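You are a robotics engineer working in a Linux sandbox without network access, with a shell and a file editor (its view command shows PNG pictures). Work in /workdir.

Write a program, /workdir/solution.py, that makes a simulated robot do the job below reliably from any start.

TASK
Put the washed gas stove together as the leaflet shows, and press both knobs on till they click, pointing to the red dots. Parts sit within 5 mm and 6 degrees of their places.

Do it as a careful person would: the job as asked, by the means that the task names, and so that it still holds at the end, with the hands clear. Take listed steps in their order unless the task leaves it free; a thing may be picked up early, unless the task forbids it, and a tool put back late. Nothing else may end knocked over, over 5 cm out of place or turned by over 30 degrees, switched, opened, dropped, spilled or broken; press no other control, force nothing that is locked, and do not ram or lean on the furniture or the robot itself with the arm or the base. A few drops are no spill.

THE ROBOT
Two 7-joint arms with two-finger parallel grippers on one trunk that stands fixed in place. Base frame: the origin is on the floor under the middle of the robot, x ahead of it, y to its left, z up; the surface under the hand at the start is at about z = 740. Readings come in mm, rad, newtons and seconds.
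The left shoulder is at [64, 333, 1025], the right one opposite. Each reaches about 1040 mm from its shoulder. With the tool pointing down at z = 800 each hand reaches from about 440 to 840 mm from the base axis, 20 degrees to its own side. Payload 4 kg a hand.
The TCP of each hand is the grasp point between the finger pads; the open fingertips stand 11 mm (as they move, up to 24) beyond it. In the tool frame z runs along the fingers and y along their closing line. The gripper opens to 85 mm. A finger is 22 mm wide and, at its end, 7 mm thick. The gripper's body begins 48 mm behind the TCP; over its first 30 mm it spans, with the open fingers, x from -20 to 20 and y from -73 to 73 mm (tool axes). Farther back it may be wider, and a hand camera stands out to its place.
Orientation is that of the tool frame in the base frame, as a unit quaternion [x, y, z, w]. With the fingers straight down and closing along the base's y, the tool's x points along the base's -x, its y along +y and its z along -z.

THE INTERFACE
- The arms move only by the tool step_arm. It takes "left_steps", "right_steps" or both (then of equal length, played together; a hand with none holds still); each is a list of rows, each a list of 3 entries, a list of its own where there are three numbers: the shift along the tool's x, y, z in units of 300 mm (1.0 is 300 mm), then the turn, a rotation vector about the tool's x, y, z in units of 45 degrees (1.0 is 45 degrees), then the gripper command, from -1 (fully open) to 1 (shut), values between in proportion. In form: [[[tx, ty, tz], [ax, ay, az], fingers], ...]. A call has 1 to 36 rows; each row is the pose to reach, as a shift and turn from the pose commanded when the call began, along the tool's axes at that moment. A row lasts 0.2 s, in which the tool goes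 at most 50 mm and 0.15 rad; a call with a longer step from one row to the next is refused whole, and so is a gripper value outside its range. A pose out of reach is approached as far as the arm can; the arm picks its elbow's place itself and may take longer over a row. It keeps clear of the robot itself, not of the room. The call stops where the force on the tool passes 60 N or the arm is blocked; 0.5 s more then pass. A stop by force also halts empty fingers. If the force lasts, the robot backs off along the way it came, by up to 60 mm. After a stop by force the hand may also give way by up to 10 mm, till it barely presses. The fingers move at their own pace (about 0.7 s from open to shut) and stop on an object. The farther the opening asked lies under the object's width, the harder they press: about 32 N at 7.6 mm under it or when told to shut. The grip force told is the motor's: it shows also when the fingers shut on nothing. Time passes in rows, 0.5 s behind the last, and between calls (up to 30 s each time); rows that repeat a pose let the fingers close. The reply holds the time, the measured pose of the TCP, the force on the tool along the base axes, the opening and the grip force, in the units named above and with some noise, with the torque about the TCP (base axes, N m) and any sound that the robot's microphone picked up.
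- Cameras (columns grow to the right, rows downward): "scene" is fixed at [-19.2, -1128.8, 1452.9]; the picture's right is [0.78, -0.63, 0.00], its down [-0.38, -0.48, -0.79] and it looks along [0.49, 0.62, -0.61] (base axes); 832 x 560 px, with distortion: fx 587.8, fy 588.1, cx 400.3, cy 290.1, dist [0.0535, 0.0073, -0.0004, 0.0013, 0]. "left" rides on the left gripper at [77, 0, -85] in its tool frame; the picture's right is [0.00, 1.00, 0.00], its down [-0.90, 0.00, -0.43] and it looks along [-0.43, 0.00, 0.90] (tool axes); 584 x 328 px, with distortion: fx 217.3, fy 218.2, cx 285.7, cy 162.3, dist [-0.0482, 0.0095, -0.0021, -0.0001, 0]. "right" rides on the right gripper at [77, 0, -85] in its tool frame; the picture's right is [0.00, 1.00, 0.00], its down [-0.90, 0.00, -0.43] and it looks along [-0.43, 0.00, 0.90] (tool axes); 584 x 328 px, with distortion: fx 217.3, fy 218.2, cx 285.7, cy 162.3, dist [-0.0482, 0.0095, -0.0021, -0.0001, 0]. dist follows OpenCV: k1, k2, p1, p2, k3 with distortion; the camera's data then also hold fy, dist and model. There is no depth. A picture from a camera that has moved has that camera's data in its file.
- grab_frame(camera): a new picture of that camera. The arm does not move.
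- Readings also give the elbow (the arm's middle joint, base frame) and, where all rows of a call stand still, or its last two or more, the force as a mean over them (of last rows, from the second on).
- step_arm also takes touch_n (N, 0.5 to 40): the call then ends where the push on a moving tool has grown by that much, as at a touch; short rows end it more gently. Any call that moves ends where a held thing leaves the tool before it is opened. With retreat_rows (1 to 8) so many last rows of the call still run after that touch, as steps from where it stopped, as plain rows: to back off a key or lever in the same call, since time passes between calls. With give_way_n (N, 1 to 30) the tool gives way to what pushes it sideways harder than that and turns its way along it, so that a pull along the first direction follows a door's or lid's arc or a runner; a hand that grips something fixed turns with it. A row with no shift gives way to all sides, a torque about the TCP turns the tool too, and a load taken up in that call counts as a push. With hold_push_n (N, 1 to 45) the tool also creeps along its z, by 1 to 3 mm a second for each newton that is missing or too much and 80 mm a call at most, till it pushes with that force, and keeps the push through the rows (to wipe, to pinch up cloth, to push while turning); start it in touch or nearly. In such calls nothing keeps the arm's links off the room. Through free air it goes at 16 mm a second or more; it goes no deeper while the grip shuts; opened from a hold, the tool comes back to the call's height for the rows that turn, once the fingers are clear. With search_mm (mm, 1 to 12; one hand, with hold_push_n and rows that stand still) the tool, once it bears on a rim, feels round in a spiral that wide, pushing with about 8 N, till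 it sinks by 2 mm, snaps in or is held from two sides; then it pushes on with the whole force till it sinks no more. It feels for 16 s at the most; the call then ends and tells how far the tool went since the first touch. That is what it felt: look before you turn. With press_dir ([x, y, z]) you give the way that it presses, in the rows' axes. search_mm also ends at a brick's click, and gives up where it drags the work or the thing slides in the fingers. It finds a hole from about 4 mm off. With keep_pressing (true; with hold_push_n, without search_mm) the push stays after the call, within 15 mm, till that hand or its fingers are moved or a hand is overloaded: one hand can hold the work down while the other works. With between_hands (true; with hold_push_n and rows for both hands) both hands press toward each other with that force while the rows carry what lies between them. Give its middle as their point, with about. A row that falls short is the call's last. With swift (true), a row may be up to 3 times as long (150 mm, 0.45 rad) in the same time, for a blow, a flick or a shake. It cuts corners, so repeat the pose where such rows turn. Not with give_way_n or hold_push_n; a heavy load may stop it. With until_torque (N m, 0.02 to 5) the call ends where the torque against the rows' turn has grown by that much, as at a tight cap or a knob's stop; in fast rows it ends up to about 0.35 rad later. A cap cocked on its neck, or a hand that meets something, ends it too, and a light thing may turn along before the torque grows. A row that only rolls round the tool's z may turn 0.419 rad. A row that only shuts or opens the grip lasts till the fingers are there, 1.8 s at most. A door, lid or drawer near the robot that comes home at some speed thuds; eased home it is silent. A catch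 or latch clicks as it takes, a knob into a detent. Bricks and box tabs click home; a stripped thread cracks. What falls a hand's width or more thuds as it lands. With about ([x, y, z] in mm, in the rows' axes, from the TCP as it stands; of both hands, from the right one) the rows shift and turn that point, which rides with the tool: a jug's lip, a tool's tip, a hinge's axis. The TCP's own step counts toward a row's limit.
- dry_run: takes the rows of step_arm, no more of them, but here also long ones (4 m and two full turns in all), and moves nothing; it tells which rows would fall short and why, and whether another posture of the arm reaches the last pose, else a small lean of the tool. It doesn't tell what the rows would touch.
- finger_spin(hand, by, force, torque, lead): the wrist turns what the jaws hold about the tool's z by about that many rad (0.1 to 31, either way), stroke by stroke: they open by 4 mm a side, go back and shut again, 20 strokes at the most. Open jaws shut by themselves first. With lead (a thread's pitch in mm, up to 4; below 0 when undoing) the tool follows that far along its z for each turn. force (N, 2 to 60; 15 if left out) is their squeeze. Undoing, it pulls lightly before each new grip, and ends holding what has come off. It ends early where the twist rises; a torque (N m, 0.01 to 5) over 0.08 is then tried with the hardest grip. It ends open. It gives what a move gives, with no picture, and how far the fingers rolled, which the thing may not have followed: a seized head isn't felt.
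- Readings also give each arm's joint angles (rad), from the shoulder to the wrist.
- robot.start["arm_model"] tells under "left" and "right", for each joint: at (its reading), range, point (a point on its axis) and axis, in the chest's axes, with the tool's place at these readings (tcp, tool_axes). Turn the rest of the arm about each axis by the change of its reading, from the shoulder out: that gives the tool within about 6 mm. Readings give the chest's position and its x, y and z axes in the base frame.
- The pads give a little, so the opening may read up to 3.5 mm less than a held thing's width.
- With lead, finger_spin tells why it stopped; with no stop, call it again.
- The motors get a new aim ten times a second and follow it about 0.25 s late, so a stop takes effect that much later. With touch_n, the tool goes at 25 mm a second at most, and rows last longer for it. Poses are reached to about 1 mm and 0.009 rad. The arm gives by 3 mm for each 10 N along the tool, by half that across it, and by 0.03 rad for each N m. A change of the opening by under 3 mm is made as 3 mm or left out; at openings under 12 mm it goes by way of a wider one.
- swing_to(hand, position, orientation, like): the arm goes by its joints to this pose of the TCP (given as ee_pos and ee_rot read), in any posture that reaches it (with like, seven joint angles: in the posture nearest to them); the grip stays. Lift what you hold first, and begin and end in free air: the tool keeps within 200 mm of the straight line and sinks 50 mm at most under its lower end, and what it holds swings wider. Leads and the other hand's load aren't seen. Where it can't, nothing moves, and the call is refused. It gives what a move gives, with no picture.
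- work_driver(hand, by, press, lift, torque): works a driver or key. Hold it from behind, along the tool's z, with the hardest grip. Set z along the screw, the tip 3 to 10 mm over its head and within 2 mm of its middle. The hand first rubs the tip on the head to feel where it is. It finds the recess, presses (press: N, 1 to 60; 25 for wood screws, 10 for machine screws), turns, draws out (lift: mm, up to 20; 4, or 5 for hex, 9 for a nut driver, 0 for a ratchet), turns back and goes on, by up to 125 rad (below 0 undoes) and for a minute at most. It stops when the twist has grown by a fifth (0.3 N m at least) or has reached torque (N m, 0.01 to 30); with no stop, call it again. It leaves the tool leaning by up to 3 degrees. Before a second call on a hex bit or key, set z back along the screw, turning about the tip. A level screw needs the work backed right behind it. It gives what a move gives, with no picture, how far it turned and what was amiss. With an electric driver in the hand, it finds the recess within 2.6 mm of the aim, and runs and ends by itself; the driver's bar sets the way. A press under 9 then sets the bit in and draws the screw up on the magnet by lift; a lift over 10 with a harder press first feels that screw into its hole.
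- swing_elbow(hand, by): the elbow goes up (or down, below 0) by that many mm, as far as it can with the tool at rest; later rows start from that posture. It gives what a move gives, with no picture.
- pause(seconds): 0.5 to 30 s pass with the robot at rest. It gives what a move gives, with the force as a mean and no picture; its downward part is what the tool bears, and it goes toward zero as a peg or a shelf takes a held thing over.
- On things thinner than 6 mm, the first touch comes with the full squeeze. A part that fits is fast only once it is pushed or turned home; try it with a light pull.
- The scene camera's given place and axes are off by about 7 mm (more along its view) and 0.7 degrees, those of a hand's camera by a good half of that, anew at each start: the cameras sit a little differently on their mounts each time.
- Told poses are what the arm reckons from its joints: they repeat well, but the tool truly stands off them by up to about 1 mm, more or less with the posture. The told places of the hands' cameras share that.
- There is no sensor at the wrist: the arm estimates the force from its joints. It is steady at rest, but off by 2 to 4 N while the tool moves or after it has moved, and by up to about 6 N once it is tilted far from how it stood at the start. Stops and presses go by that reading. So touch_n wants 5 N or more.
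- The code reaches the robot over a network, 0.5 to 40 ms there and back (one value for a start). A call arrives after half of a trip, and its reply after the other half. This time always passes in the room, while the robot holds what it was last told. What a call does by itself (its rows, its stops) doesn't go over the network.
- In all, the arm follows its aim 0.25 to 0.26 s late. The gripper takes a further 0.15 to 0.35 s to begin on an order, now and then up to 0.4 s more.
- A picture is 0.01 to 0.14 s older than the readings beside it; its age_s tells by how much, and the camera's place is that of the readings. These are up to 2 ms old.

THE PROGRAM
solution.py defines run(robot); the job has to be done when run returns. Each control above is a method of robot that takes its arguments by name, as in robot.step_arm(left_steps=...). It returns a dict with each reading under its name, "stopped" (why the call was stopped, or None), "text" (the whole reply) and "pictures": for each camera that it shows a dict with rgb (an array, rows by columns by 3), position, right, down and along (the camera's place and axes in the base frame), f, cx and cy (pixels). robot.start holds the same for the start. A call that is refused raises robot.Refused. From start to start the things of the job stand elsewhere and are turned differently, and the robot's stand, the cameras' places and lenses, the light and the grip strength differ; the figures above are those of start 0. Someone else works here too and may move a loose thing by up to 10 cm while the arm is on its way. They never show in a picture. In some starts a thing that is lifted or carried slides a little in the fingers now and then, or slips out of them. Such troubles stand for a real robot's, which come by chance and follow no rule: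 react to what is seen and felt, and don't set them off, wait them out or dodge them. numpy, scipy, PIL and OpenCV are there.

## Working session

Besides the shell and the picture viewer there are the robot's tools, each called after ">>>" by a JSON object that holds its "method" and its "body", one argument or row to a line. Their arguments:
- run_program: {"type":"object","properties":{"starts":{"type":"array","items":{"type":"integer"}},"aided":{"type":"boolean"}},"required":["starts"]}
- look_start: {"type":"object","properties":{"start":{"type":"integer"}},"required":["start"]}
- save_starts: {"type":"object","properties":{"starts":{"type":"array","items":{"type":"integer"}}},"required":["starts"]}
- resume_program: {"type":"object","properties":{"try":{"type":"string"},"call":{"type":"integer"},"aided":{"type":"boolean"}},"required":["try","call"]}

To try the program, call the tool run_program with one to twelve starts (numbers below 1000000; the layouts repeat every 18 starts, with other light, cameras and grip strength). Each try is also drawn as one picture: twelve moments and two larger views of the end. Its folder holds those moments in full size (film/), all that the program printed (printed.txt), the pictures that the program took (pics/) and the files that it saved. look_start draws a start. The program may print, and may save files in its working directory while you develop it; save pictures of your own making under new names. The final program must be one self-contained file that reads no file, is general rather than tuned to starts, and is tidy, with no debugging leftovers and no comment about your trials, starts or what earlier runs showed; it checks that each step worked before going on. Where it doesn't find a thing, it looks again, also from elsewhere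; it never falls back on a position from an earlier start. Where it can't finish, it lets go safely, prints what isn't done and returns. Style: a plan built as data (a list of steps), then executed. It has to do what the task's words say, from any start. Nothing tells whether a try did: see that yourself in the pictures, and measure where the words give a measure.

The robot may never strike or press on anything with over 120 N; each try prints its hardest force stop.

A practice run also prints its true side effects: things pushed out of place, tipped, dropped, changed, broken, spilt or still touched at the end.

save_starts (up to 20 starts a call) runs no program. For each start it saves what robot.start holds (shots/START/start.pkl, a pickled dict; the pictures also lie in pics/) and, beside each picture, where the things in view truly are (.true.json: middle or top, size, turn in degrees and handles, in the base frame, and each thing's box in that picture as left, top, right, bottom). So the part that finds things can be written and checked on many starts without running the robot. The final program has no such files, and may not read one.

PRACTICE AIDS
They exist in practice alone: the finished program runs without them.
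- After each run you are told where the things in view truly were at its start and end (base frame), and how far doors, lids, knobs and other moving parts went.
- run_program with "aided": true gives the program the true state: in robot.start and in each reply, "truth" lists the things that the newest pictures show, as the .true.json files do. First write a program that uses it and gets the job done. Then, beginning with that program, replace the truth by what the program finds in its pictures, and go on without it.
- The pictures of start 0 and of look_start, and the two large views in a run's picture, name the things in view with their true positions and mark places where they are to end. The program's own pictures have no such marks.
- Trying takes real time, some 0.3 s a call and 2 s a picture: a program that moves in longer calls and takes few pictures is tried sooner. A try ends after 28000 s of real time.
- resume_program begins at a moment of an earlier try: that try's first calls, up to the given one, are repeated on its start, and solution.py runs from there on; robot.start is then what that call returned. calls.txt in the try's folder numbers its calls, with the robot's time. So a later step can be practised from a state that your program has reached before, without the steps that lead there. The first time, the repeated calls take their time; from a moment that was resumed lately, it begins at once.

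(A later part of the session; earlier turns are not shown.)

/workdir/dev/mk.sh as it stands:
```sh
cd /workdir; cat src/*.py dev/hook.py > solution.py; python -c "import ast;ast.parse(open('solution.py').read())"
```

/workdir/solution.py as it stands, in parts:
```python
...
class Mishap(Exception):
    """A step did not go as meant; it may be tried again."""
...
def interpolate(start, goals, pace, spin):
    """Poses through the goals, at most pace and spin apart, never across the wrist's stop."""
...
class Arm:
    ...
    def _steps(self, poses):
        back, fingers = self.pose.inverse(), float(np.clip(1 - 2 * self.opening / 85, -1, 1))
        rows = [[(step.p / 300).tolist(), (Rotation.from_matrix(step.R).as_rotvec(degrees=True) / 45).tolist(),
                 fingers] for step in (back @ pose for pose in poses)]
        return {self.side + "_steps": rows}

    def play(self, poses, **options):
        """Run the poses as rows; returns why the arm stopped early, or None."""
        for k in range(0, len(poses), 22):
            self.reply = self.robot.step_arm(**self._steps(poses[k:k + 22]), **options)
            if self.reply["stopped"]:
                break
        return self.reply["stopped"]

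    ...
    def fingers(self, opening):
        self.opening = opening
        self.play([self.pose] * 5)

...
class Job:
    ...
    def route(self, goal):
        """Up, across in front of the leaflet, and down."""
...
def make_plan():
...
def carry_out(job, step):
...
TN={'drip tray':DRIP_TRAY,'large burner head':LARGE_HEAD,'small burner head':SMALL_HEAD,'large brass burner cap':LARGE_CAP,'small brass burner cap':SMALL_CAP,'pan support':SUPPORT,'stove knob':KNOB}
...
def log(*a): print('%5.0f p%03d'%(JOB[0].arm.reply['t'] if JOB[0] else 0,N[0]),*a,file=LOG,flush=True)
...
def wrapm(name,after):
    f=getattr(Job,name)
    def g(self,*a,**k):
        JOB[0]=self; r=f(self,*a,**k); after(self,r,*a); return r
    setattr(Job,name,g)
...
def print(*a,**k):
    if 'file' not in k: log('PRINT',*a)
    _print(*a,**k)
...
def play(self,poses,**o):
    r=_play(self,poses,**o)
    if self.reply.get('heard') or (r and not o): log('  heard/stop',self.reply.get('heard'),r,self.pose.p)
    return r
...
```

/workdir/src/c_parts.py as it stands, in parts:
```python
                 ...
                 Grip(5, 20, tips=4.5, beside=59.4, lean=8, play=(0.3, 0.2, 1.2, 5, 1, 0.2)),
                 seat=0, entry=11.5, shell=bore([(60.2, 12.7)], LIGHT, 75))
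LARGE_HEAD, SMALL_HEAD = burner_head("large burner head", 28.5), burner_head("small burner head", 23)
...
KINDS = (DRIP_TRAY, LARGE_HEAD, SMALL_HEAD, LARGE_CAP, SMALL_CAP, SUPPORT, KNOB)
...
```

```bash
cd /workdir && sed -i 's/shell=bore(\[(60.2, 12.7)\]/shell=bore([(60.7, 12.7)]/' src/c_parts.py && cat > dev/drop.py <<'E'

# ---- dev: let go at random points of the carry
import random
RND=[None]; DROPS={}
_travel=Job.travel
def travel(self,goal):
    if RND[0] is None: RND[0]=random.Random(repr(self.arm.robot.start['right_ee_pos']))
    L=self.load
    if L and sys._getframe(1).f_code.co_name=='place' and DROPS.get((L.kind,len(self.fitted)),0)<NDROP.get(L.kind,0):
        DROPS[L.kind,len(self.fitted)]=DROPS.get((L.kind,len(self.fitted)),0)+1
        poses,last=[],self.arm.pose
        for g in self.route(goal): poses+=interpolate(last,[g],30,7.5)+[g]; last=g
        k=RND[0].randrange(1,len(poses)+1); poses=(poses+[last]*4)[:k+4]
        if len(poses)>22: self.arm.play(poses[:-22]); poses=poses[-22:]
        rows=self.arm._steps(poses)['right_steps']
        for r in rows[-4:]: r[2]=1-2*min(85,L.grip.width+14)/85
        self.arm.reply=self.arm.robot.step_arm(right_steps=rows); log('DROP',L.kind.name,k,'at',poses[-3].p,self.arm.reply.get('heard'))
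        self.arm.fingers(0); DROPPED[0]=L.kind
        raise Mishap('dropped')
    return _travel(self,goal)
Job.travel=travel; DROPPED=[None]
def _rest(s,r,*a):
    if DROPPED[0]:
        log('REST',[(t['centre'],t['tilt'],t['foot_top_z']) for t in TRUTH[0] or [] if TN.get(t['name']) is DROPPED[0]]); DROPPED[0]=None
wrapm('look_over',_rest)
def run(robot):
    job, plan = Job(robot), make_plan()
    for step in plan:
        if not carry_out(job, step) and step.arguments:
            print('SKIPPED',step.what); job.lost_at=None; job.load=None
NDROP={k:2 for k in KINDS}
E
sh dev/mk.sh; cat dev/drop.py >> solution.py
```

```text
(no output)
```

>>> {"method": "run_program", "body": {
  "starts": [13,15,16],
  "aided": true
}}

```text
start 13: the program ran to its end; ended at 1635 s after 823 calls; force stops 0; side effects: stove crown large was dropped, not set down; stove crown small was dropped, not set down; stove grate0 was dropped, not set down; stove head small was dropped, not set down; picture: runs/015_start13/film.png
truly, at the start (base frame, mm): gas stove middle [450.0, -351.0, 784.0], turned -90.0 degrees; drip tray middle [378.0, -698.0, 750.0], turned -42.0 degrees; large burner head middle [480.0, -838.0, 757.0], turned -42.0 degrees; large brass burner cap middle [370.0, -834.0, 754.0], turned -42.0 degrees; pan support middle [563.0, -703.0, 770.0], turned -42.0 degrees; drip tray middle [484.0, -17.0, 750.0], turned -40.0 degrees; small burner head middle [565.0, 136.0, 757.0], turned -40.0 degrees; small brass burner cap middle [456.0, 116.0, 754.0], turned -40.0 degrees; pan support middle [667.0, 15.0, 770.0], turned -40.0 degrees; stove knob middle [585.0, -837.0, 756.0], turned -62.0 degrees; stove knob middle [669.0, 151.0, 756.0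], turned -110.0 degrees; light blue tray middle [578.0, 52.0, 745.0], turned -85.0 degrees; blue tray middle [481.0, -753.0, 745.0], turned -87.0 degrees; leaflet middle [712.0, -337.0, 873.0], turned -84.0 degrees
truly, at the end (base frame, mm): gas stove middle [450.0, -350.0, 784.0], turned -90.0 degrees; drip tray middle [476.0, -464.0, 821.0], turned -40.0 degrees; large burner head middle [474.0, -216.0, 830.0], turned -41.0 degrees; large brass burner cap middle [428.0, -533.0, 831.0], turned -42.0 degrees; pan support middle [480.0, -609.0, 813.0], turned -25.0 degrees; drip tray middle [475.0, -216.0, 821.0], turned -34.0 degrees; small burner head middle [517.0, 57.0, 760.0], turned 64.0 degrees; small brass burner cap middle [476.0, -466.0, 836.0], turned 125.0 degrees; pan support middle [473.0, -218.0, 841.0], turned -45.0 degrees; stove knob middle [391.0, -696.0, 762.0], turned 89.0 degrees; stove knob middle [352.0, -296.0, 829.0], turned -90.0 degrees; blue glass cloth middle [381.0, 327.0, 760.0], its own corners [[422.0, 265.0, 753.0], [351.0, 303.0, 741.0], [343.0, 368.0, 741.0], [437.0, 340.0, 757.0]], 21% lying open; leaflet middle [712.0, -337.0, 873.0], turned -84.0 degrees; red dishcloth middle [529.0, 338.0, 757.0], its own corners [[539.0, 346.0, 741.0], [503.0, 308.0, 741.0], [513.0, 406.0, 755.0], [588.0, 378.0, 741.0]], 21% lying open; blue tray middle [481.0, -753.0, 745.0], turned -87.0 degrees
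 on the right: dropped
fit the drip tray on the right: dropped
fit the large burner head on the left: dropped
fit the large burner head on the left: dropped
fit the small burner head on the right: dropped
fit the small burner head on the right: the small burner head is not to be seen
fit the small burner head on the right: the small burner head is not to be seen
fit the small burner head on the right: the small burner head is not to be seen
fit the small burner head on the right: the small burner head is not to be seen
fit the small burner head on the right: the small burner head is not to be seen
SKIPPED fit the small burner head on the right
fit the large burner cap on the left: dropped
fit the large burner cap on the left: dropped
fit the large burner cap on the left: the large burner cap is no longer where it was
fit the large burner cap on the left: the large burner cap is no longer where it was
fit the large burner cap on the left: the large burner cap is no longer where it was
fit the large burner cap on the left: the large burner cap is no longer where it was
SKIPPED fit the large burner cap on the left
fit the small burner cap on the right: dropped
fit the small burner cap on the right: dropped
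fit the small burner cap on the right: the small burner cap does not show on its seat
fit the small burner cap on the right: the small burner cap does not show on its seat
fit the small burner cap on the right: the small burner cap does not show on its seat
fit the small burner cap on the right: the small burner cap does not show on its seat
SKIPPED fit the small burner cap on the right
fit the pan support on the left: dropped
fit the pan support on the left: dropped
fit the pan support on the right: dropped
fit the pan support on the right: dropped
fit the pan support on the right: the pan support is not to be seen
fit the pan support on the right: the pan support is not to be seen
fit the pan support on the right: the pan support is not to be seen
fit the pan support on the right: the pan support is not to be seen
SKIPPED fit the pan support on the right
fit the knob on the left: dropped
fit the knob on the left: dropped
fit the knob on the right: the fingers missed the knob
fit the knob on the right: dropped
fit the knob on the right: the knob is not to be seen
fit the knob on the right: the knob is not to be seen
fit the knob on the right: the knob is not to be seen
fit the knob on the right: the knob is not to be seen
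SKIPPED fit the knob on the right

start 15: the program ran to its end; ended at 1763 s after 772 calls; force stops 0; side effects: none; picture: runs/015_start15/film.png
truly, at the start (base frame, mm): gas stove middle [450.0, -451.0, 784.0], turned -90.0 degrees; drip tray middle [350.0, -804.0, 750.0], turned -46.0 degrees; large burner head middle [442.0, -951.0, 757.0], turned -46.0 degrees; large brass burner cap middle [333.0, -939.0, 754.0], turned -46.0 degrees; pan support middle [534.0, -822.0, 770.0], turned -46.0 degrees; drip tray middle [382.0, -80.0, 750.0], turned -44.0 degrees; small burner head middle [474.0, 67.0, 757.0], turned -44.0 degrees; small brass burner cap middle [364.0, 55.0, 754.0], turned -44.0 degrees; pan support middle [566.0, -61.0, 770.0], turned -44.0 degrees; stove knob middle [547.0, -957.0, 756.0], turned -66.0 degrees; stove knob middle [579.0, 74.0, 756.0], turned -114.0 degrees; light blue tray middle [481.0, -18.0, 745.0], turned -89.0 degrees; red dishcloth middle [529.0, 238.0, 757.0], its own corners [[539.0, 246.0, 741.0], [503.0, 208.0, 741.0], [513.0, 306.0, 755.0], [588.0, 278.0, 741.0]], 21% lying open; green tea towel middle [690.0, 219.0, 760.0], its own corners [[761.0, 229.0, 741.0], [648.0, 242.0, 741.0], [670.0, 144.0, 755.0], [745.0, 129.0, 743.0]], 17% lying open; blue glass cloth middle [381.0, 227.0, 760.0], its own corners [[422.0, 165.0, 753.0], [351.0, 203.0, 741.0], [343.0, 268.0, 741.0], [437.0, 240.0, 757.0]], 21% lying open; leaflet middle [735.0, -442.0, 873.0], turned -91.0 degrees
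truly, at the end (base frame, mm): gas stove middle [450.0, -450.0, 784.0], turned -90.0 degrees; drip tray middle [475.0, -568.0, 821.0], turned -45.0 degrees; large burner head middle [447.0, -708.0, 759.0], turned 40.0 degrees; large brass burner cap middle [441.0, -548.0, 837.0], turned -10.0 degrees; pan support middle [498.0, -757.0, 786.0], turned -35.0 degrees; drip tray middle [475.0, -316.0, 821.0], turned -39.0 degrees; small burner head middle [475.0, 66.0, 760.0], turned -43.0 degrees; small brass burner cap middle [507.0, -538.0, 833.0], turned -42.0 degrees; pan support middle [474.0, -318.0, 841.0], turned -45.0 degrees; stove knob middle [547.0, -957.0, 756.0], turned -66.0 degrees; stove knob middle [338.0, -45.0, 756.0], turned 166.0 degrees; blue glass cloth middle [381.0, 227.0, 760.0], its own corners [[422.0, 165.0, 753.0], [351.0, 203.0, 741.0], [343.0, 268.0, 741.0], [437.0, 240.0, 757.0]], 21% lying open; leaflet middle [735.0, -442.0, 873.0], turned -91.0 degrees; red dishcloth middle [529.0, 238.0, 757.0], its own corners [[539.0, 246.0, 741.0], [503.0, 208.0, 741.0], [513.0, 306.0, 755.0], [588.0, 278.0, 741.0]], 21% lying open; blue tray middle [449.0, -866.0, 745.0], turned -91.0 degrees

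fit the small burner head on the right: the small burner head is no longer where it was
fit the small burner head on the right: the small burner head is no longer where it was
SKIPPED fit the small burner head on the right
fit the large burner cap on the left: dropped
fit the large burner cap on the left: dropped
fit the large burner cap on the left: the large burner cap is no longer where it was
fit the large burner cap on the left: the large burner cap is no longer where it was
fit the large burner cap on the left: the large burner cap is no longer where it was
fit the large burner cap on the left: the large burner cap is no longer where it was
SKIPPED fit the large burner cap on the left
fit the small burner cap on the right: dropped
fit the small burner cap on the right: the small burner cap is no longer where it was
fit the small burner cap on the right: the small burner cap is no longer where it was
fit the small burner cap on the right: the small burner cap is no longer where it was
fit the small burner cap on the right: the small burner cap is no longer where it was
fit the small burner cap on the right: the fingers missed the small burner cap
SKIPPED fit the small burner cap on the right
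fit the pan support on the left: dropped
fit the pan support on the left: dropped
fit the pan support on the right: dropped
fit the pan support on the right: the pan support is not to be seen
fit the pan support on the right: the pan support is not to be seen
fit the pan support on the right: the pan support is not to be seen
fit the pan support on the right: the pan support is not to be seen
fit the pan support on the right: the pan support is not to be seen
SKIPPED fit the pan support on the right
fit the knob on the left: dropped
fit the knob on the left: the knob is no longer where it was
fit the knob on the left: the knob is no longer where it was
fit the knob on the left: the knob is no longer where it was
fit the knob on the left: the knob is no longer where it was
fit the knob on the left: the knob is no longer where it was
SKIPPED fit the knob on the left
fit the knob on the right: the fingers missed the knob
fit the knob on the right: the knob is no longer where it was
fit the knob on the right: the fingers met something beside the knob
fit the knob on the right: the knob is no longer where it was
fit the knob on the right: the knob is no longer where it was
fit the knob on the right: the knob is no longer where it was
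SKIPPED fit the knob on the right

start 16: the program ran to its end; ended at 2060 s after 951 calls; force stops 0; side effects: none; picture: runs/015_start16/film.png
truly, at the start (base frame, mm): gas stove middle [500.0, -400.0, 784.0], turned -90.0 degrees; drip tray middle [418.0, -750.0, 750.0], turned -41.0 degrees; large burner head middle [522.0, -889.0, 757.0], turned -41.0 degrees; large brass burner cap middle [411.0, -886.0, 754.0], turned -41.0 degrees; pan support middle [603.0, -753.0, 770.0], turned -41.0 degrees; drip tray middle [507.0, -40.0, 750.0], turned -46.0 degrees; small burner head middle [606.0, 103.0, 757.0], turned -46.0 degrees; small brass burner cap middle [496.0, 95.0, 754.0], turned -46.0 degrees; pan support middle [692.0, -30.0, 770.0], turned -46.0 degrees; stove knob middle [627.0, -887.0, 756.0], turned -61.0 degrees; stove knob middle [711.0, 105.0, 756.0], turned -116.0 degrees; light blue tray middle [609.0, 17.0, 745.0], turned -91.0 degrees; blue tray middle [521.0, -803.0, 745.0], turned -86.0 degrees
truly, at the end (base frame, mm): gas stove middle [500.0, -400.0, 784.0], turned -90.0 degrees; drip tray middle [525.0, -519.0, 821.0], turned -32.0 degrees; large burner head middle [553.0, -652.0, 760.0], turned 36.0 degrees; large brass burner cap middle [625.0, -273.0, 825.0], turned -49.0 degrees; pan support middle [551.0, -391.0, 848.0], turned -32.0 degrees; drip tray middle [525.0, -265.0, 821.0], turned -44.0 degrees; small burner head middle [586.0, -80.0, 760.0], turned -80.0 degrees; small brass burner cap middle [525.0, -517.0, 837.0], turned 54.0 degrees; pan support middle [529.0, -287.0, 857.0], turned -62.0 degrees; stove knob middle [402.0, -346.0, 829.0], turned -90.0 degrees; stove knob middle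 [426.0, -289.0, 833.0], turned -58.0 degrees; blue glass cloth middle [431.0, 278.0, 760.0], its own corners [[472.0, 216.0, 753.0], [401.0, 253.0, 741.0], [393.0, 319.0, 741.0], [487.0, 290.0, 757.0]], 21% lying open; blue tray middle [521.0, -804.0, 745.0], turned -86.0 degrees; leaflet middle [797.0, -400.0, 873.0], turned -90.0 degrees; red dishcloth middle [579.0, 288.0, 757.0], its own corners [[589.0, 296.0, 741.0], [553.0, 258.0, 741.0], [563.0, 356.0, 755.0], [638.0, 328.0, 741.0]], 21% lying open
 burner head on the right: the fingers missed the small burner head
fit the small burner head on the right: the small burner head is not to be seen
SKIPPED fit the small burner head on the right
fit the large burner cap on the left: dropped
fit the large burner cap on the left: the large burner cap is no longer where it was
fit the large burner cap on the left: the large burner cap is no longer where it was
fit the large burner cap on the left: the large burner cap is no longer where it was
fit the large burner cap on the left: the large burner cap is no longer where it was
fit the large burner cap on the left: the large burner cap is no longer where it was
SKIPPED fit the large burner cap on the left
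fit the small burner cap on the right: dropped
fit the small burner cap on the right: dropped
fit the small burner cap on the right: the small burner cap does not show on its seat
fit the small burner cap on the right: the small burner cap is no longer where it was
fit the small burner cap on the right: the small burner cap is no longer where it was
fit the small burner cap on the right: the small burner cap is no longer where it was
SKIPPED fit the small burner cap on the right
fit the pan support on the left: dropped
fit the pan support on the left: dropped
fit the pan support on the left: the pan support did not go down on its seat
fit the pan support on the left: the pan support did not go down on its seat
fit the pan support on the left: the pan support did not go down on its seat
fit the pan support on the left: the pan support did not go down on its seat
SKIPPED fit the pan support on the left
fit the pan support on the right: the pan support is not to be seen
fit the pan support on the right: the pan support is not to be seen
fit the pan support on the right: the pan support is not to be seen
fit the pan support on the right: the pan support is not to be seen
fit the pan support on the right: the pan support is not to be seen
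fit the pan support on the right: the pan support is not to be seen
SKIPPED fit the pan support on the right
fit the knob on the left: dropped
fit the knob on the left: dropped
fit the knob on the right: the knob is not to be seen
fit the knob on the right: the knob is not to be seen
fit the knob on the right: the knob is not to be seen
fit the knob on the right: the knob is not to be seen
fit the knob on the right: the knob is not to be seen
fit the knob on the right: the knob is not to be seen
SKIPPED fit the knob on the right
```

```bash
cd /workdir; python - <<'E'
import re,glob,ast,numpy as np
for d in sorted(glob.glob('runs/015_*')):
    print(d); last=None
    for l in open(d+'/log.txt'):
        m=re.search(r'(p\d+) DROP (.*?) (\d+) at \[(.*?)\] (.*)',l)
        if m: last=m
        m=re.search(r'(p\d+) REST (.*)',l)
        if m and last:
            p=np.array(last[4].split(),float); T=ast.literal_eval(m[2])
            t=min(T,key=lambda t:np.hypot(*(np.array(t[0])-p)[:2])) if T else None
            print(' ',m[1],last[2].replace('burner ','').ljust(12),p.round(),last[5][:5],'->',t and ([int(x) for x in t[0]],t[1],int(t[2][0])))
E
```

```text
runs/015_start13
  p013 drip tray    [442.  25. 878.] thud -> ([480, -13, 750], 0, 744)
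  p016 drip tray    [438.  28. 878.] None -> ([476, -10, 750], 0, 744)
  p026 drip tray    [ 438. -461.  879.] None -> ([443, -543, 821], 0, 815)
  p037 drip tray    [ 450. -435.  877.] None -> ([449, -529, 827], 8, 809)
  p047 large head   [ 514. -320.  881.] None -> ([515, -343, 828], 0, 815)
  p050 large head   [ 514. -289.  880.] None -> ([514, -306, 828], 0, 815)
  p060 small head   [542.  18. 898.] thud -> ([517, 57, 760], 51, 727)
  p108 large cap    [ 377. -805.  885.] thud -> ([366, -812, 754], 0, 744)
  p111 large cap    [ 448. -507.  886.] None -> ([449, -515, 838], 0, 828)
  p122 small cap    [476. -56. 888.] thud -> ([465, -37, 754], 0, 744)
  p125 small cap    [469. -65. 888.] thud -> ([488, -57, 754], 180, 744)
  p160 pan support  [ 440. -181.  921.] None -> ([474, -214, 841], 0, 815)
  p163 pan support  [ 511. -181.  921.] None -> ([476, -214, 841], 0, 815)
  p173 pan support  [ 530. -594.  945.] None -> ([500, -656, 775], 4, 741)
  p176 pan support  [ 530. -566.  946.] None -> ([480, -609, 814], 48, 712)
  p219 knob         [ 376. -297.  926.] None -> ([373, -300, 827], 0, 815)
  p222 knob         [ 376. -297.  925.] None -> ([375, -298, 827], 0, 815)
  p239 knob         [ 366. -557.  926.] None -> ([391, -696, 762], 85, 737)
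runs/015_start15
  p013 drip tray    [ 434. -274.  878.] None -> ([475, -314, 821], 0, 815)
  p016 drip tray    [ 434. -273.  877.] None -> ([476, -312, 830], 9, 811)
  p026 drip tray    [ 459. -509.  879.] None -> ([475, -564, 821], 0, 815)
  p029 drip tray    [ 433. -524.  878.] None -> ([473, -565, 821], 0, 815)
  p040 large head   [ 455. -795.  882.] None -> ([447, -713, 760], 165, 737)
  p088 small head   [476.  37. 883.] None -> ([475, 67, 760], 51, 734)
  p136 large cap    [ 376. -770.  884.] None -> ([380, -810, 754], 0, 744)
  p139 large cap    [ 446. -523.  884.] None -> ([441, -548, 837], 1, 827)
  p150 small cap    [ 516. -525.  884.] None -> ([507, -538, 833], 22, 814)
  p164 pan support  [ 511. -281.  917.] None -> ([474, -317, 841], 0, 815)
  p167 pan support  [ 511. -281.  915.] None -> ([474, -317, 841], 0, 815)
  p177 pan support  [ 530. -684.  945.] thud -> ([498, -757, 786], 13, 737)
  p229 knob         [ 381. -166.  926.] thud -> ([332, -43, 756], 137, 735)
runs/015_start16
  p013 drip tray    [465.   2. 877.] None -> ([504, -34, 750], 0, 744)
  p016 drip tray    [ 482. -224.  877.] None -> ([523, -265, 821], 0, 815)
  p029 drip tray    [ 510. -458.  879.] None -> ([509, -544, 831], 9, 812)
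  p032 drip tray    [ 481. -476.  877.] None -> ([523, -515, 821], 0, 815)
  p042 large head   [ 542. -599.  882.] None -> ([553, -652, 760], 164, 737)
  p090 small head   [ 579. -123.  882.] thud -> ([583, -76, 760], 51, 731)
  p140 large cap    [ 580. -251.  881.] None -> ([602, -275, 832], 21, 808)
  p153 small cap    [ 549. -332.  882.] None -> ([557, -332, 832], 31, 809)
  p156 small cap    [ 523. -417.  888.] None -> ([521, -378, 825], 0, 815)
  p173 pan support  [ 489. -231.  919.] None -> ([521, -266, 857], 14, 805)
  p179 pan support  [ 566. -282.  914.] None -> ([537, -336, 855], 12, 806)
  p262 knob         [ 476. -148.  894.] thud -> ([477, -139, 752], 0, 740)
  p271 knob         [ 433. -318.  894.] None -> ([426, -289, 833], 85, 808)
```

```bash
cd /workdir && cat >> dev/hook.py <<'E'
def _end(s,r,*a):
    if s.stove: log('END')
wrapm('withdraw',_end)
E
sh dev/mk.sh
```

```text
(no output)
```

>>> {"method": "run_program", "body": {
  "starts": [18,19,20,21,22,23,24,25],
  "aided": true
}}

```text
start 18: the program ran to its end; ended at 468 s after 303 calls; force stops 0; side effects: none; picture: runs/016_start18/film.png
truly, at the start (base frame, mm): gas stove middle [450.0, -351.0, 784.0], turned -90.0 degrees; drip tray middle [383.0, -742.0, 750.0], turned -32.0 degrees; large burner head middle [509.0, -861.0, 757.0], turned -32.0 degrees; large brass burner cap middle [399.0, -877.0, 754.0], turned -32.0 degrees; pan support middle [566.0, -714.0, 770.0], turned -32.0 degrees; drip tray middle [419.0, 16.0, 750.0], turned -46.0 degrees; small burner head middle [518.0, 159.0, 757.0], turned -46.0 degrees; small brass burner cap middle [407.0, 152.0, 754.0], turned -46.0 degrees; pan support middle [605.0, 27.0, 770.0], turned -46.0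 degrees; stove knob middle [612.0, -842.0, 756.0], turned -52.0 degrees; stove knob middle [623.0, 162.0, 756.0], turned -116.0 degrees; blue tray middle [494.0, -777.0, 745.0], turned -77.0 degrees; leaflet middle [730.0, -366.0, 873.0], turned -87.0 degrees; light blue tray middle [521.0, 74.0, 745.0], turned -91.0 degrees
truly, at the end (base frame, mm): gas stove middle [450.0, -350.0, 784.0], turned -90.0 degrees; drip tray middle [476.0, -466.0, 821.0], turned -31.0 degrees; large burner head middle [474.0, -215.0, 830.0], turned -32.0 degrees; large brass burner cap middle [473.0, -215.0, 847.0], turned -36.0 degrees; pan support middle [477.0, -465.0, 841.0], turned -45.0 degrees; drip tray middle [475.0, -215.0, 821.0], turned -47.0 degrees; small burner head middle [474.0, -467.0, 830.0], turned -50.0 degrees; small brass burner cap middle [474.0, -468.0, 847.0], turned -47.0 degrees; pan support middle [475.0, -215.0, 841.0], turned -45.0 degrees; stove knob middle [352.0, -386.0, 829.0], turned -90.0 degrees; stove knob middle [352.0, -296.0, 829.0], turned -90.0 degrees; blue glass cloth middle [381.0, 327.0, 760.0], its own corners [[422.0, 265.0, 753.0], [351.0, 303.0, 741.0], [343.0, 368.0, 741.0], [437.0, 340.0, 757.0]], 21% lying open; leaflet middle [730.0, -366.0, 873.0], turned -87.0 degrees; red dishcloth middle [529.0, 338.0, 757.0], its own corners [[539.0, 346.0, 741.0], [503.0, 308.0, 741.0], [513.0, 406.0, 755.0], [588.0, 378.0, 741.0]], 21% lying open; blue tray middle [494.0, -777.0, 745.0], turned -77.0 degrees
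fit the large burner cap on the left: the large burner cap is no longer where it was
The stove is put together.

start 19: the program ran to its end; ended at 459 s after 293 calls; force stops 0; side effects: none; picture: runs/016_start19/film.png
truly, at the start (base frame, mm): gas stove middle [450.0, -351.0, 784.0], turned -90.0 degrees; drip tray middle [420.0, -683.0, 750.0], turned -58.0 degrees; large burner head middle [480.0, -846.0, 757.0], turned -58.0 degrees; large brass burner cap middle [375.0, -811.0, 754.0], turned -58.0 degrees; pan support middle [597.0, -739.0, 770.0], turned -58.0 degrees; drip tray middle [396.0, -7.0, 750.0], turned -41.0 degrees; small burner head middle [482.0, 144.0, 757.0], turned -41.0 degrees; small brass burner cap middle [373.0, 127.0, 754.0], turned -41.0 degrees; pan support middle [580.0, 19.0, 770.0], turned -41.0 degrees; stove knob middle [581.0, -874.0, 756.0], turned -78.0 degrees; stove knob middle [587.0, 155.0, 756.0], turned -111.0 degrees; light blue tray middle [493.0, 59.0, 745.0], turned -86.0 degrees; leaflet middle [710.0, -332.0, 873.0], turned -89.0 degrees; blue tray middle [504.0, -764.0, 745.0], turned -103.0 degrees; blue glass cloth middle [381.0, 327.0, 760.0], its own corners [[422.0, 265.0, 753.0], [351.0, 303.0, 741.0], [343.0, 368.0, 741.0], [437.0, 340.0, 757.0]], 21% lying open
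truly, at the end (base frame, mm): gas stove middle [450.0, -351.0, 784.0], turned -90.0 degrees; drip tray middle [475.0, -466.0, 821.0], turned -59.0 degrees; large burner head middle [476.0, -216.0, 830.0], turned -58.0 degrees; large brass burner cap middle [476.0, -216.0, 847.0], turned -58.0 degrees; pan support middle [475.0, -466.0, 841.0], turned -45.0 degrees; drip tray middle [474.0, -215.0, 821.0], turned -40.0 degrees; small burner head middle [474.0, -466.0, 830.0], turned -41.0 degrees; small brass burner cap middle [473.0, -466.0, 847.0], turned -41.0 degrees; pan support middle [475.0, -215.0, 841.0], turned -45.0 degrees; stove knob middle [352.0, -386.0, 829.0], turned -90.0 degrees; stove knob middle [352.0, -296.0, 829.0], turned -90.0 degrees; blue glass cloth middle [381.0, 327.0, 760.0], its own corners [[422.0, 265.0, 753.0], [351.0, 303.0, 741.0], [343.0, 368.0, 741.0], [437.0, 340.0, 757.0]], 21% lying open; leaflet middle [710.0, -332.0, 873.0], turned -89.0 degrees; red dishcloth middle [529.0, 338.0, 757.0], its own corners [[539.0, 346.0, 741.0], [503.0, 308.0, 741.0], [513.0, 406.0, 755.0], [588.0, 378.0, 741.0]], 21% lying open; blue tray middle [504.0, -764.0, 745.0], turned -103.0 degrees
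The stove is put together.

start 20: the program ran to its end; ended at 454 s after 291 calls; force stops 0; side effects: none; picture: runs/016_start20/film.png
truly, at the start (base frame, mm): gas stove middle [450.0, -351.0, 784.0], turned -90.0 degrees; drip tray middle [332.0, -748.0, 750.0], turned -28.0 degrees; large burner head middle [466.0, -858.0, 757.0], turned -28.0 degrees; large brass burner cap middle [358.0, -881.0, 754.0], turned -28.0 degrees; pan support middle [513.0, -707.0, 770.0], turned -28.0 degrees; drip tray middle [386.0, 0.0, 750.0], turned -47.0 degrees; small burner head middle [486.0, 141.0, 757.0], turned -47.0 degrees; small brass burner cap middle [376.0, 135.0, 754.0], turned -47.0 degrees; pan support middle [572.0, 8.0, 770.0], turned -47.0 degrees; stove knob middle [568.0, -831.0, 756.0], turned -48.0 degrees; stove knob middle [591.0, 143.0, 756.0], turned -117.0 degrees; blue tray middle [445.0, -775.0, 745.0], turned -73.0 degrees; light blue tray middle [488.0, 56.0, 745.0], turned -92.0 degrees; leaflet middle [722.0, -355.0, 873.0], turned -86.0 degrees
truly, at the end (base frame, mm): gas stove middle [450.0, -350.0, 784.0], turned -90.0 degrees; drip tray middle [475.0, -466.0, 821.0], turned -27.0 degrees; large burner head middle [474.0, -217.0, 830.0], turned -30.0 degrees; large brass burner cap middle [474.0, -218.0, 847.0], turned -28.0 degrees; pan support middle [476.0, -466.0, 841.0], turned -45.0 degrees; drip tray middle [474.0, -216.0, 821.0], turned -47.0 degrees; small burner head middle [475.0, -466.0, 830.0], turned -47.0 degrees; small brass burner cap middle [474.0, -467.0, 847.0], turned -51.0 degrees; pan support middle [475.0, -216.0, 841.0], turned -45.0 degrees; stove knob middle [352.0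, -386.0, 829.0], turned -90.0 degrees; stove knob middle [352.0, -296.0, 829.0], turned -90.0 degrees; blue glass cloth middle [381.0, 327.0, 760.0], its own corners [[422.0, 265.0, 753.0], [351.0, 303.0, 741.0], [343.0, 368.0, 741.0], [437.0, 340.0, 757.0]], 21% lying open; leaflet middle [722.0, -355.0, 873.0], turned -86.0 degrees; red dishcloth middle [529.0, 338.0, 757.0], its own corners [[539.0, 346.0, 741.0], [503.0, 308.0, 741.0], [513.0, 406.0, 755.0], [588.0, 378.0, 741.0]], 21% lying open; blue tray middle [445.0, -775.0, 745.0], turned -73.0 degrees
The stove is put together.

start 21: the program ran to its end; ended at 449 s after 290 calls; force stops 0; side effects: none; picture: runs/016_start21/film.png
truly, at the start (base frame, mm): gas stove middle [400.0, -350.0, 784.0], turned -90.0 degrees; drip tray middle [327.0, -698.0, 750.0], turned -49.0 degrees; large burner head middle [411.0, -850.0, 757.0], turned -49.0 degrees; large brass burner cap middle [302.0, -832.0, 754.0], turned -49.0 degrees; pan support middle [511.0, -727.0, 770.0], turned -49.0 degrees; drip tray middle [351.0, 6.0, 750.0], turned -43.0 degrees; small burner head middle [441.0, 154.0, 757.0], turned -43.0 degrees; small brass burner cap middle [331.0, 141.0, 754.0], turned -43.0 degrees; pan support middle [535.0, 28.0, 770.0], turned -43.0 degrees; stove knob middle [516.0, -862.0, 756.0], turned -69.0 degrees; stove knob middle [546.0, 163.0, 756.0], turned -113.0 degrees; light blue tray middle [449.0, 70.0, 745.0], turned -88.0 degrees
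truly, at the end (base frame, mm): gas stove middle [400.0, -350.0, 784.0], turned -90.0 degrees; drip tray middle [425.0, -465.0, 821.0], turned -49.0 degrees; large burner head middle [424.0, -216.0, 830.0], turned -49.0 degrees; large brass burner cap middle [424.0, -216.0, 847.0], turned -49.0 degrees; pan support middle [426.0, -464.0, 841.0], turned -45.0 degrees; drip tray middle [425.0, -216.0, 821.0], turned -42.0 degrees; small burner head middle [425.0, -466.0, 830.0], turned -43.0 degrees; small brass burner cap middle [424.0, -467.0, 847.0], turned -43.0 degrees; pan support middle [425.0, -215.0, 841.0], turned -45.0 degrees; stove knob middle [302.0, -386.0, 829.0], turned -90.0 degrees; stove knob middle [302.0, -296.0, 829.0], turned -89.0 degrees; blue glass cloth middle [331.0, 327.0, 760.0], its own corners [[372.0, 265.0, 753.0], [300.0, 303.0, 741.0], [293.0, 368.0, 741.0], [387.0, 340.0, 757.0]], 21% lying open; red dishcloth middle [479.0, 338.0, 757.0], its own corners [[489.0, 346.0, 741.0], [453.0, 308.0, 741.0], [463.0, 406.0, 755.0], [538.0, 378.0, 741.0]], 21% lying open; leaflet middle [699.0, -349.0, 873.0], turned -89.0 degrees; blue tray middle [423.0, -765.0, 745.0], turned -94.0 degrees
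fit the drip tray on the left: the fingers met something beside the drip tray
The stove is put together.

start 22: the program ran to its end; ended at 459 s after 295 calls; force stops 0; side effects: none; picture: runs/016_start22/film.png
truly, at the start (base frame, mm): gas stove middle [500.0, -350.0, 784.0], turned -90.0 degrees; drip tray middle [452.0, -677.0, 750.0], turned -50.0 degrees; large burner head middle [534.0, -830.0, 757.0], turned -50.0 degrees; large brass burner cap middle [425.0, -810.0, 754.0], turned -50.0 degrees; pan support middle [635.0, -709.0, 770.0], turned -50.0 degrees; drip tray middle [429.0, 7.0, 750.0], turned -44.0 degrees; small burner head middle [521.0, 155.0, 757.0], turned -44.0 degrees; small brass burner cap middle [411.0, 142.0, 754.0], turned -44.0 degrees; pan support middle [614.0, 27.0, 770.0], turned -44.0 degrees; stove knob middle [638.0, -845.0, 756.0], turned -70.0 degrees; stove knob middle [626.0, 162.0, 756.0], turned -114.0 degrees; light blue tray middle [528.0, 70.0, 745.0], turned -89.0 degrees
truly, at the end (base frame, mm): gas stove middle [500.0, -350.0, 784.0], turned -90.0 degrees; drip tray middle [525.0, -466.0, 821.0], turned -50.0 degrees; large burner head middle [525.0, -215.0, 830.0], turned -50.0 degrees; large brass burner cap middle [524.0, -216.0, 847.0], turned -50.0 degrees; pan support middle [525.0, -466.0, 841.0], turned -45.0 degrees; drip tray middle [525.0, -216.0, 821.0], turned -43.0 degrees; small burner head middle [525.0, -466.0, 830.0], turned -43.0 degrees; small brass burner cap middle [524.0, -466.0, 847.0], turned -44.0 degrees; pan support middle [524.0, -216.0, 841.0], turned -45.0 degrees; stove knob middle [402.0, -386.0, 829.0], turned -90.0 degrees; stove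 knob middle [402.0, -296.0, 829.0], turned -90.0 degrees; blue glass cloth middle [431.0, 328.0, 760.0], its own corners [[472.0, 266.0, 753.0], [400.0, 303.0, 741.0], [393.0, 369.0, 741.0], [487.0, 340.0, 757.0]], 21% lying open; blue tray middle [546.0, -746.0, 745.0], turned -95.0 degrees; leaflet middle [794.0, -332.0, 873.0], turned -90.0 degrees; red dishcloth middle [579.0, 338.0, 757.0], its own corners [[589.0, 346.0, 741.0], [553.0, 308.0, 741.0], [563.0, 406.0, 755.0], [638.0, 378.0, 741.0]], 21% lying open
The stove is put together.

start 23: the program ran to its end; ended at 461 s after 300 calls; force stops 0; side effects: none; picture: runs/016_start23/film.png
truly, at the start (base frame, mm): gas stove middle [450.0, -351.0, 784.0], turned -90.0 degrees; drip tray middle [407.0, -678.0, 750.0], turned -49.0 degrees; large burner head middle [493.0, -829.0, 757.0], turned -49.0 degrees; large brass burner cap middle [384.0, -812.0, 754.0], turned -49.0 degrees; pan support middle [591.0, -705.0, 770.0], turned -49.0 degrees; drip tray middle [495.0, -25.0, 750.0], turned -41.0 degrees; small burner head middle [579.0, 127.0, 757.0], turned -41.0 degrees; small brass burner cap middle [470.0, 109.0, 754.0], turned -41.0 degrees; pan support middle [678.0, 4.0, 770.0], turned -41.0 degrees; stove knob middle [597.0, -840.0, 756.0], turned -69.0 degrees; stove knob middle [683.0, 140.0, 756.0], turned -111.0 degrees; light blue tray middle [590.0, 43.0, 745.0], turned -86.0 degrees
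truly, at the end (base frame, mm): gas stove middle [450.0, -350.0, 784.0], turned -90.0 degrees; drip tray middle [474.0, -467.0, 821.0], turned -42.0 degrees; large burner head middle [474.0, -215.0, 830.0], turned -49.0 degrees; large brass burner cap middle [473.0, -215.0, 847.0], turned -48.0 degrees; pan support middle [475.0, -466.0, 841.0], turned -45.0 degrees; drip tray middle [474.0, -215.0, 821.0], turned -40.0 degrees; small burner head middle [474.0, -467.0, 830.0], turned -41.0 degrees; small brass burner cap middle [473.0, -467.0, 847.0], turned -41.0 degrees; pan support middle [475.0, -215.0, 841.0], turned -45.0 degrees; stove knob middle [352.0, -386.0, 829.0], turned -90.0 degrees; stove knob middle [352.0, -296.0, 829.0], turned -90.0 degrees; blue glass cloth middle [381.0, 327.0, 760.0], its own corners [[422.0, 265.0, 753.0], [351.0, 303.0, 741.0], [343.0, 368.0, 741.0], [437.0, 340.0, 757.0]], 21% lying open; red dishcloth middle [529.0, 338.0, 757.0], its own corners [[539.0, 346.0, 741.0], [503.0, 308.0, 741.0], [513.0, 406.0, 755.0], [588.0, 378.0, 741.0]], 21% lying open; leaflet middle [747.0, -360.0, 873.0], turned -89.0 degrees; blue tray middle [503.0, -744.0, 745.0], turned -94.0 degrees
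The stove is put together.

start 24: the program ran to its end; ended at 461 s after 293 calls; force stops 0; side effects: none; picture: runs/016_start24/film.png
truly, at the start (base frame, mm): gas stove middle [400.0, -351.0, 784.0], turned -90.0 degrees; drip tray middle [367.0, -686.0, 750.0], turned -52.0 degrees; large burner head middle [445.0, -841.0, 757.0], turned -52.0 degrees; large brass burner cap middle [337.0, -818.0, 754.0], turned -52.0 degrees; pan support middle [550.0, -722.0, 770.0], turned -52.0 degrees; drip tray middle [452.0, -19.0, 750.0], turned -38.0 degrees; small burner head middle [530.0, 136.0, 757.0], turned -38.0 degrees; small brass burner cap middle [421.0, 113.0, 754.0], turned -38.0 degrees; pan support middle [634.0, 17.0, 770.0], turned -38.0 degrees; stove knob middle [549.0, -858.0, 756.0], turned -72.0 degrees; stove knob middle [633.0, 153.0, 756.0], turned -108.0 degrees; light blue tray middle [544.0, 52.0, 745.0], turned -83.0 degrees; leaflet middle [678.0, -357.0, 873.0], turned -94.0 degrees
truly, at the end (base frame, mm): gas stove middle [400.0, -351.0, 784.0], turned -90.0 degrees; drip tray middle [425.0, -465.0, 821.0], turned -51.0 degrees; large burner head middle [424.0, -216.0, 830.0], turned -52.0 degrees; large brass burner cap middle [424.0, -217.0, 847.0], turned -52.0 degrees; pan support middle [425.0, -465.0, 841.0], turned -45.0 degrees; drip tray middle [425.0, -215.0, 821.0], turned -37.0 degrees; small burner head middle [424.0, -466.0, 830.0], turned -38.0 degrees; small brass burner cap middle [424.0, -467.0, 847.0], turned -37.0 degrees; pan support middle [425.0, -216.0, 841.0], turned -45.0 degrees; stove knob middle [302.0, -386.0, 829.0], turned -90.0 degrees; stove knob middle [302.0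, -296.0, 829.0], turned -90.0 degrees; blue glass cloth middle [331.0, 327.0, 760.0], its own corners [[372.0, 265.0, 753.0], [301.0, 303.0, 741.0], [293.0, 368.0, 741.0], [387.0, 340.0, 757.0]], 21% lying open; red dishcloth middle [479.0, 338.0, 757.0], its own corners [[489.0, 346.0, 741.0], [453.0, 308.0, 741.0], [463.0, 406.0, 755.0], [538.0, 378.0, 741.0]], 21% lying open; leaflet middle [678.0, -357.0, 873.0], turned -94.0 degrees; blue tray middle [460.0, -757.0, 745.0], turned -97.0 degrees
The stove is put together.

start 25: the program ran to its end; ended at 479 s after 309 calls; force stops 0; side effects: none; picture: runs/016_start25/film.png
truly, at the start (base frame, mm): gas stove middle [450.0, -401.0, 784.0], turned -90.0 degrees; drip tray middle [371.0, -788.0, 750.0], turned -32.0 degrees; large burner head middle [496.0, -907.0, 757.0], turned -32.0 degrees; large brass burner cap middle [387.0, -923.0, 754.0], turned -32.0 degrees; pan support middle [554.0, -760.0, 770.0], turned -32.0 degrees; drip tray middle [436.0, -42.0, 750.0], turned -42.0 degrees; small burner head middle [525.0, 107.0, 757.0], turned -42.0 degrees; small brass burner cap middle [415.0, 92.0, 754.0], turned -42.0 degrees; pan support middle [620.0, -19.0, 770.0], turned -42.0 degrees; stove knob middle [600.0, -888.0, 756.0], turned -52.0 degrees; stove knob middle [629.0, 117.0, 756.0], turned -112.0 degrees; light blue tray middle [534.0, 23.0, 745.0], turned -87.0 degrees; leaflet middle [720.0, -381.0, 873.0], turned -85.0 degrees
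truly, at the end (base frame, mm): gas stove middle [450.0, -401.0, 784.0], turned -90.0 degrees; drip tray middle [475.0, -515.0, 821.0], turned -32.0 degrees; large burner head middle [475.0, -267.0, 830.0], turned -17.0 degrees; large brass burner cap middle [474.0, -267.0, 847.0], turned -32.0 degrees; pan support middle [477.0, -516.0, 841.0], turned -45.0 degrees; drip tray middle [475.0, -266.0, 821.0], turned -41.0 degrees; small burner head middle [475.0, -516.0, 830.0], turned -42.0 degrees; small brass burner cap middle [474.0, -516.0, 847.0], turned -24.0 degrees; pan support middle [476.0, -266.0, 841.0], turned -45.0 degrees; stove knob middle [352.0, -436.0, 829.0], turned -90.0 degrees; stove knob middle [352.0, -346.0, 829.0], turned -90.0 degrees; blue glass cloth middle [381.0, 277.0, 760.0], its own corners [[422.0, 215.0, 753.0], [351.0, 253.0, 741.0], [343.0, 318.0, 741.0], [437.0, 290.0, 757.0]], 21% lying open; leaflet middle [720.0, -381.0, 873.0], turned -85.0 degrees; red dishcloth middle [529.0, 288.0, 757.0], its own corners [[539.0, 296.0, 741.0], [503.0, 258.0, 741.0], [513.0, 356.0, 755.0], [588.0, 328.0, 741.0]], 21% lying open; blue tray middle [482.0, -823.0, 745.0], turned -77.0 degrees
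fit the small burner cap on the right: the fingers missed the small burner cap
The stove is put together.
```

```bash
cd /workdir && ls && wc -l src/*.py && cat dev/mk.sh && cat dev/sum.sh && sh dev/sum.sh 016 'PRINT|left the|<<<<|search' | head -80
```

```text
dev
pics
runs
shots
solution.py
src
start0
   76 src/a_head.py
   53 src/b_shapes.py
   97 src/c_parts.py
  293 src/d_see.py
  129 src/e_arm.py
  501 src/f_job.py
 1149 total
cd /workdir; cat src/*.py dev/hook.py > solution.py; python -c "import ast;ast.parse(open('solution.py').read())"
# short digest of the logs of a run
for d in /workdir/runs/$1_start*; do echo "== ${d##*/}"; grep -E "${2:-<<<<|PRINT|left the|search|slide}" $d/log.txt | sed 's/stopped in row//; s/(right hand)//; s/; the commanded pose is now the measured one//; s/burner //; s/  */ /g' | cut -c1-${3:-140}; done
== 016_start18
 188 p039 PRINT fit the large cap on the left: the large burner cap is no longer where it was
 200 p042 load large cap gap 58.8 err [-2.4 -0.5 -0.2] tilt 0 est 0 <<<<
 468 p090 PRINT The stove is put together.
== 016_start19
 459 p087 PRINT The stove is put together.
== 016_start20
 454 p087 PRINT The stove is put together.
== 016_start21
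 58 p011 PRINT fit the drip tray on the left: the fingers met something beside the drip tray
 449 p085 PRINT The stove is put together.
== 016_start22
 459 p088 PRINT The stove is put together.
== 016_start23
 461 p089 PRINT The stove is put together.
== 016_start24
 461 p087 PRINT The stove is put together.
== 016_start25
 240 p046 PRINT fit the small cap on the right: the fingers missed the small burner cap
 479 p089 PRINT The stove is put together.
```

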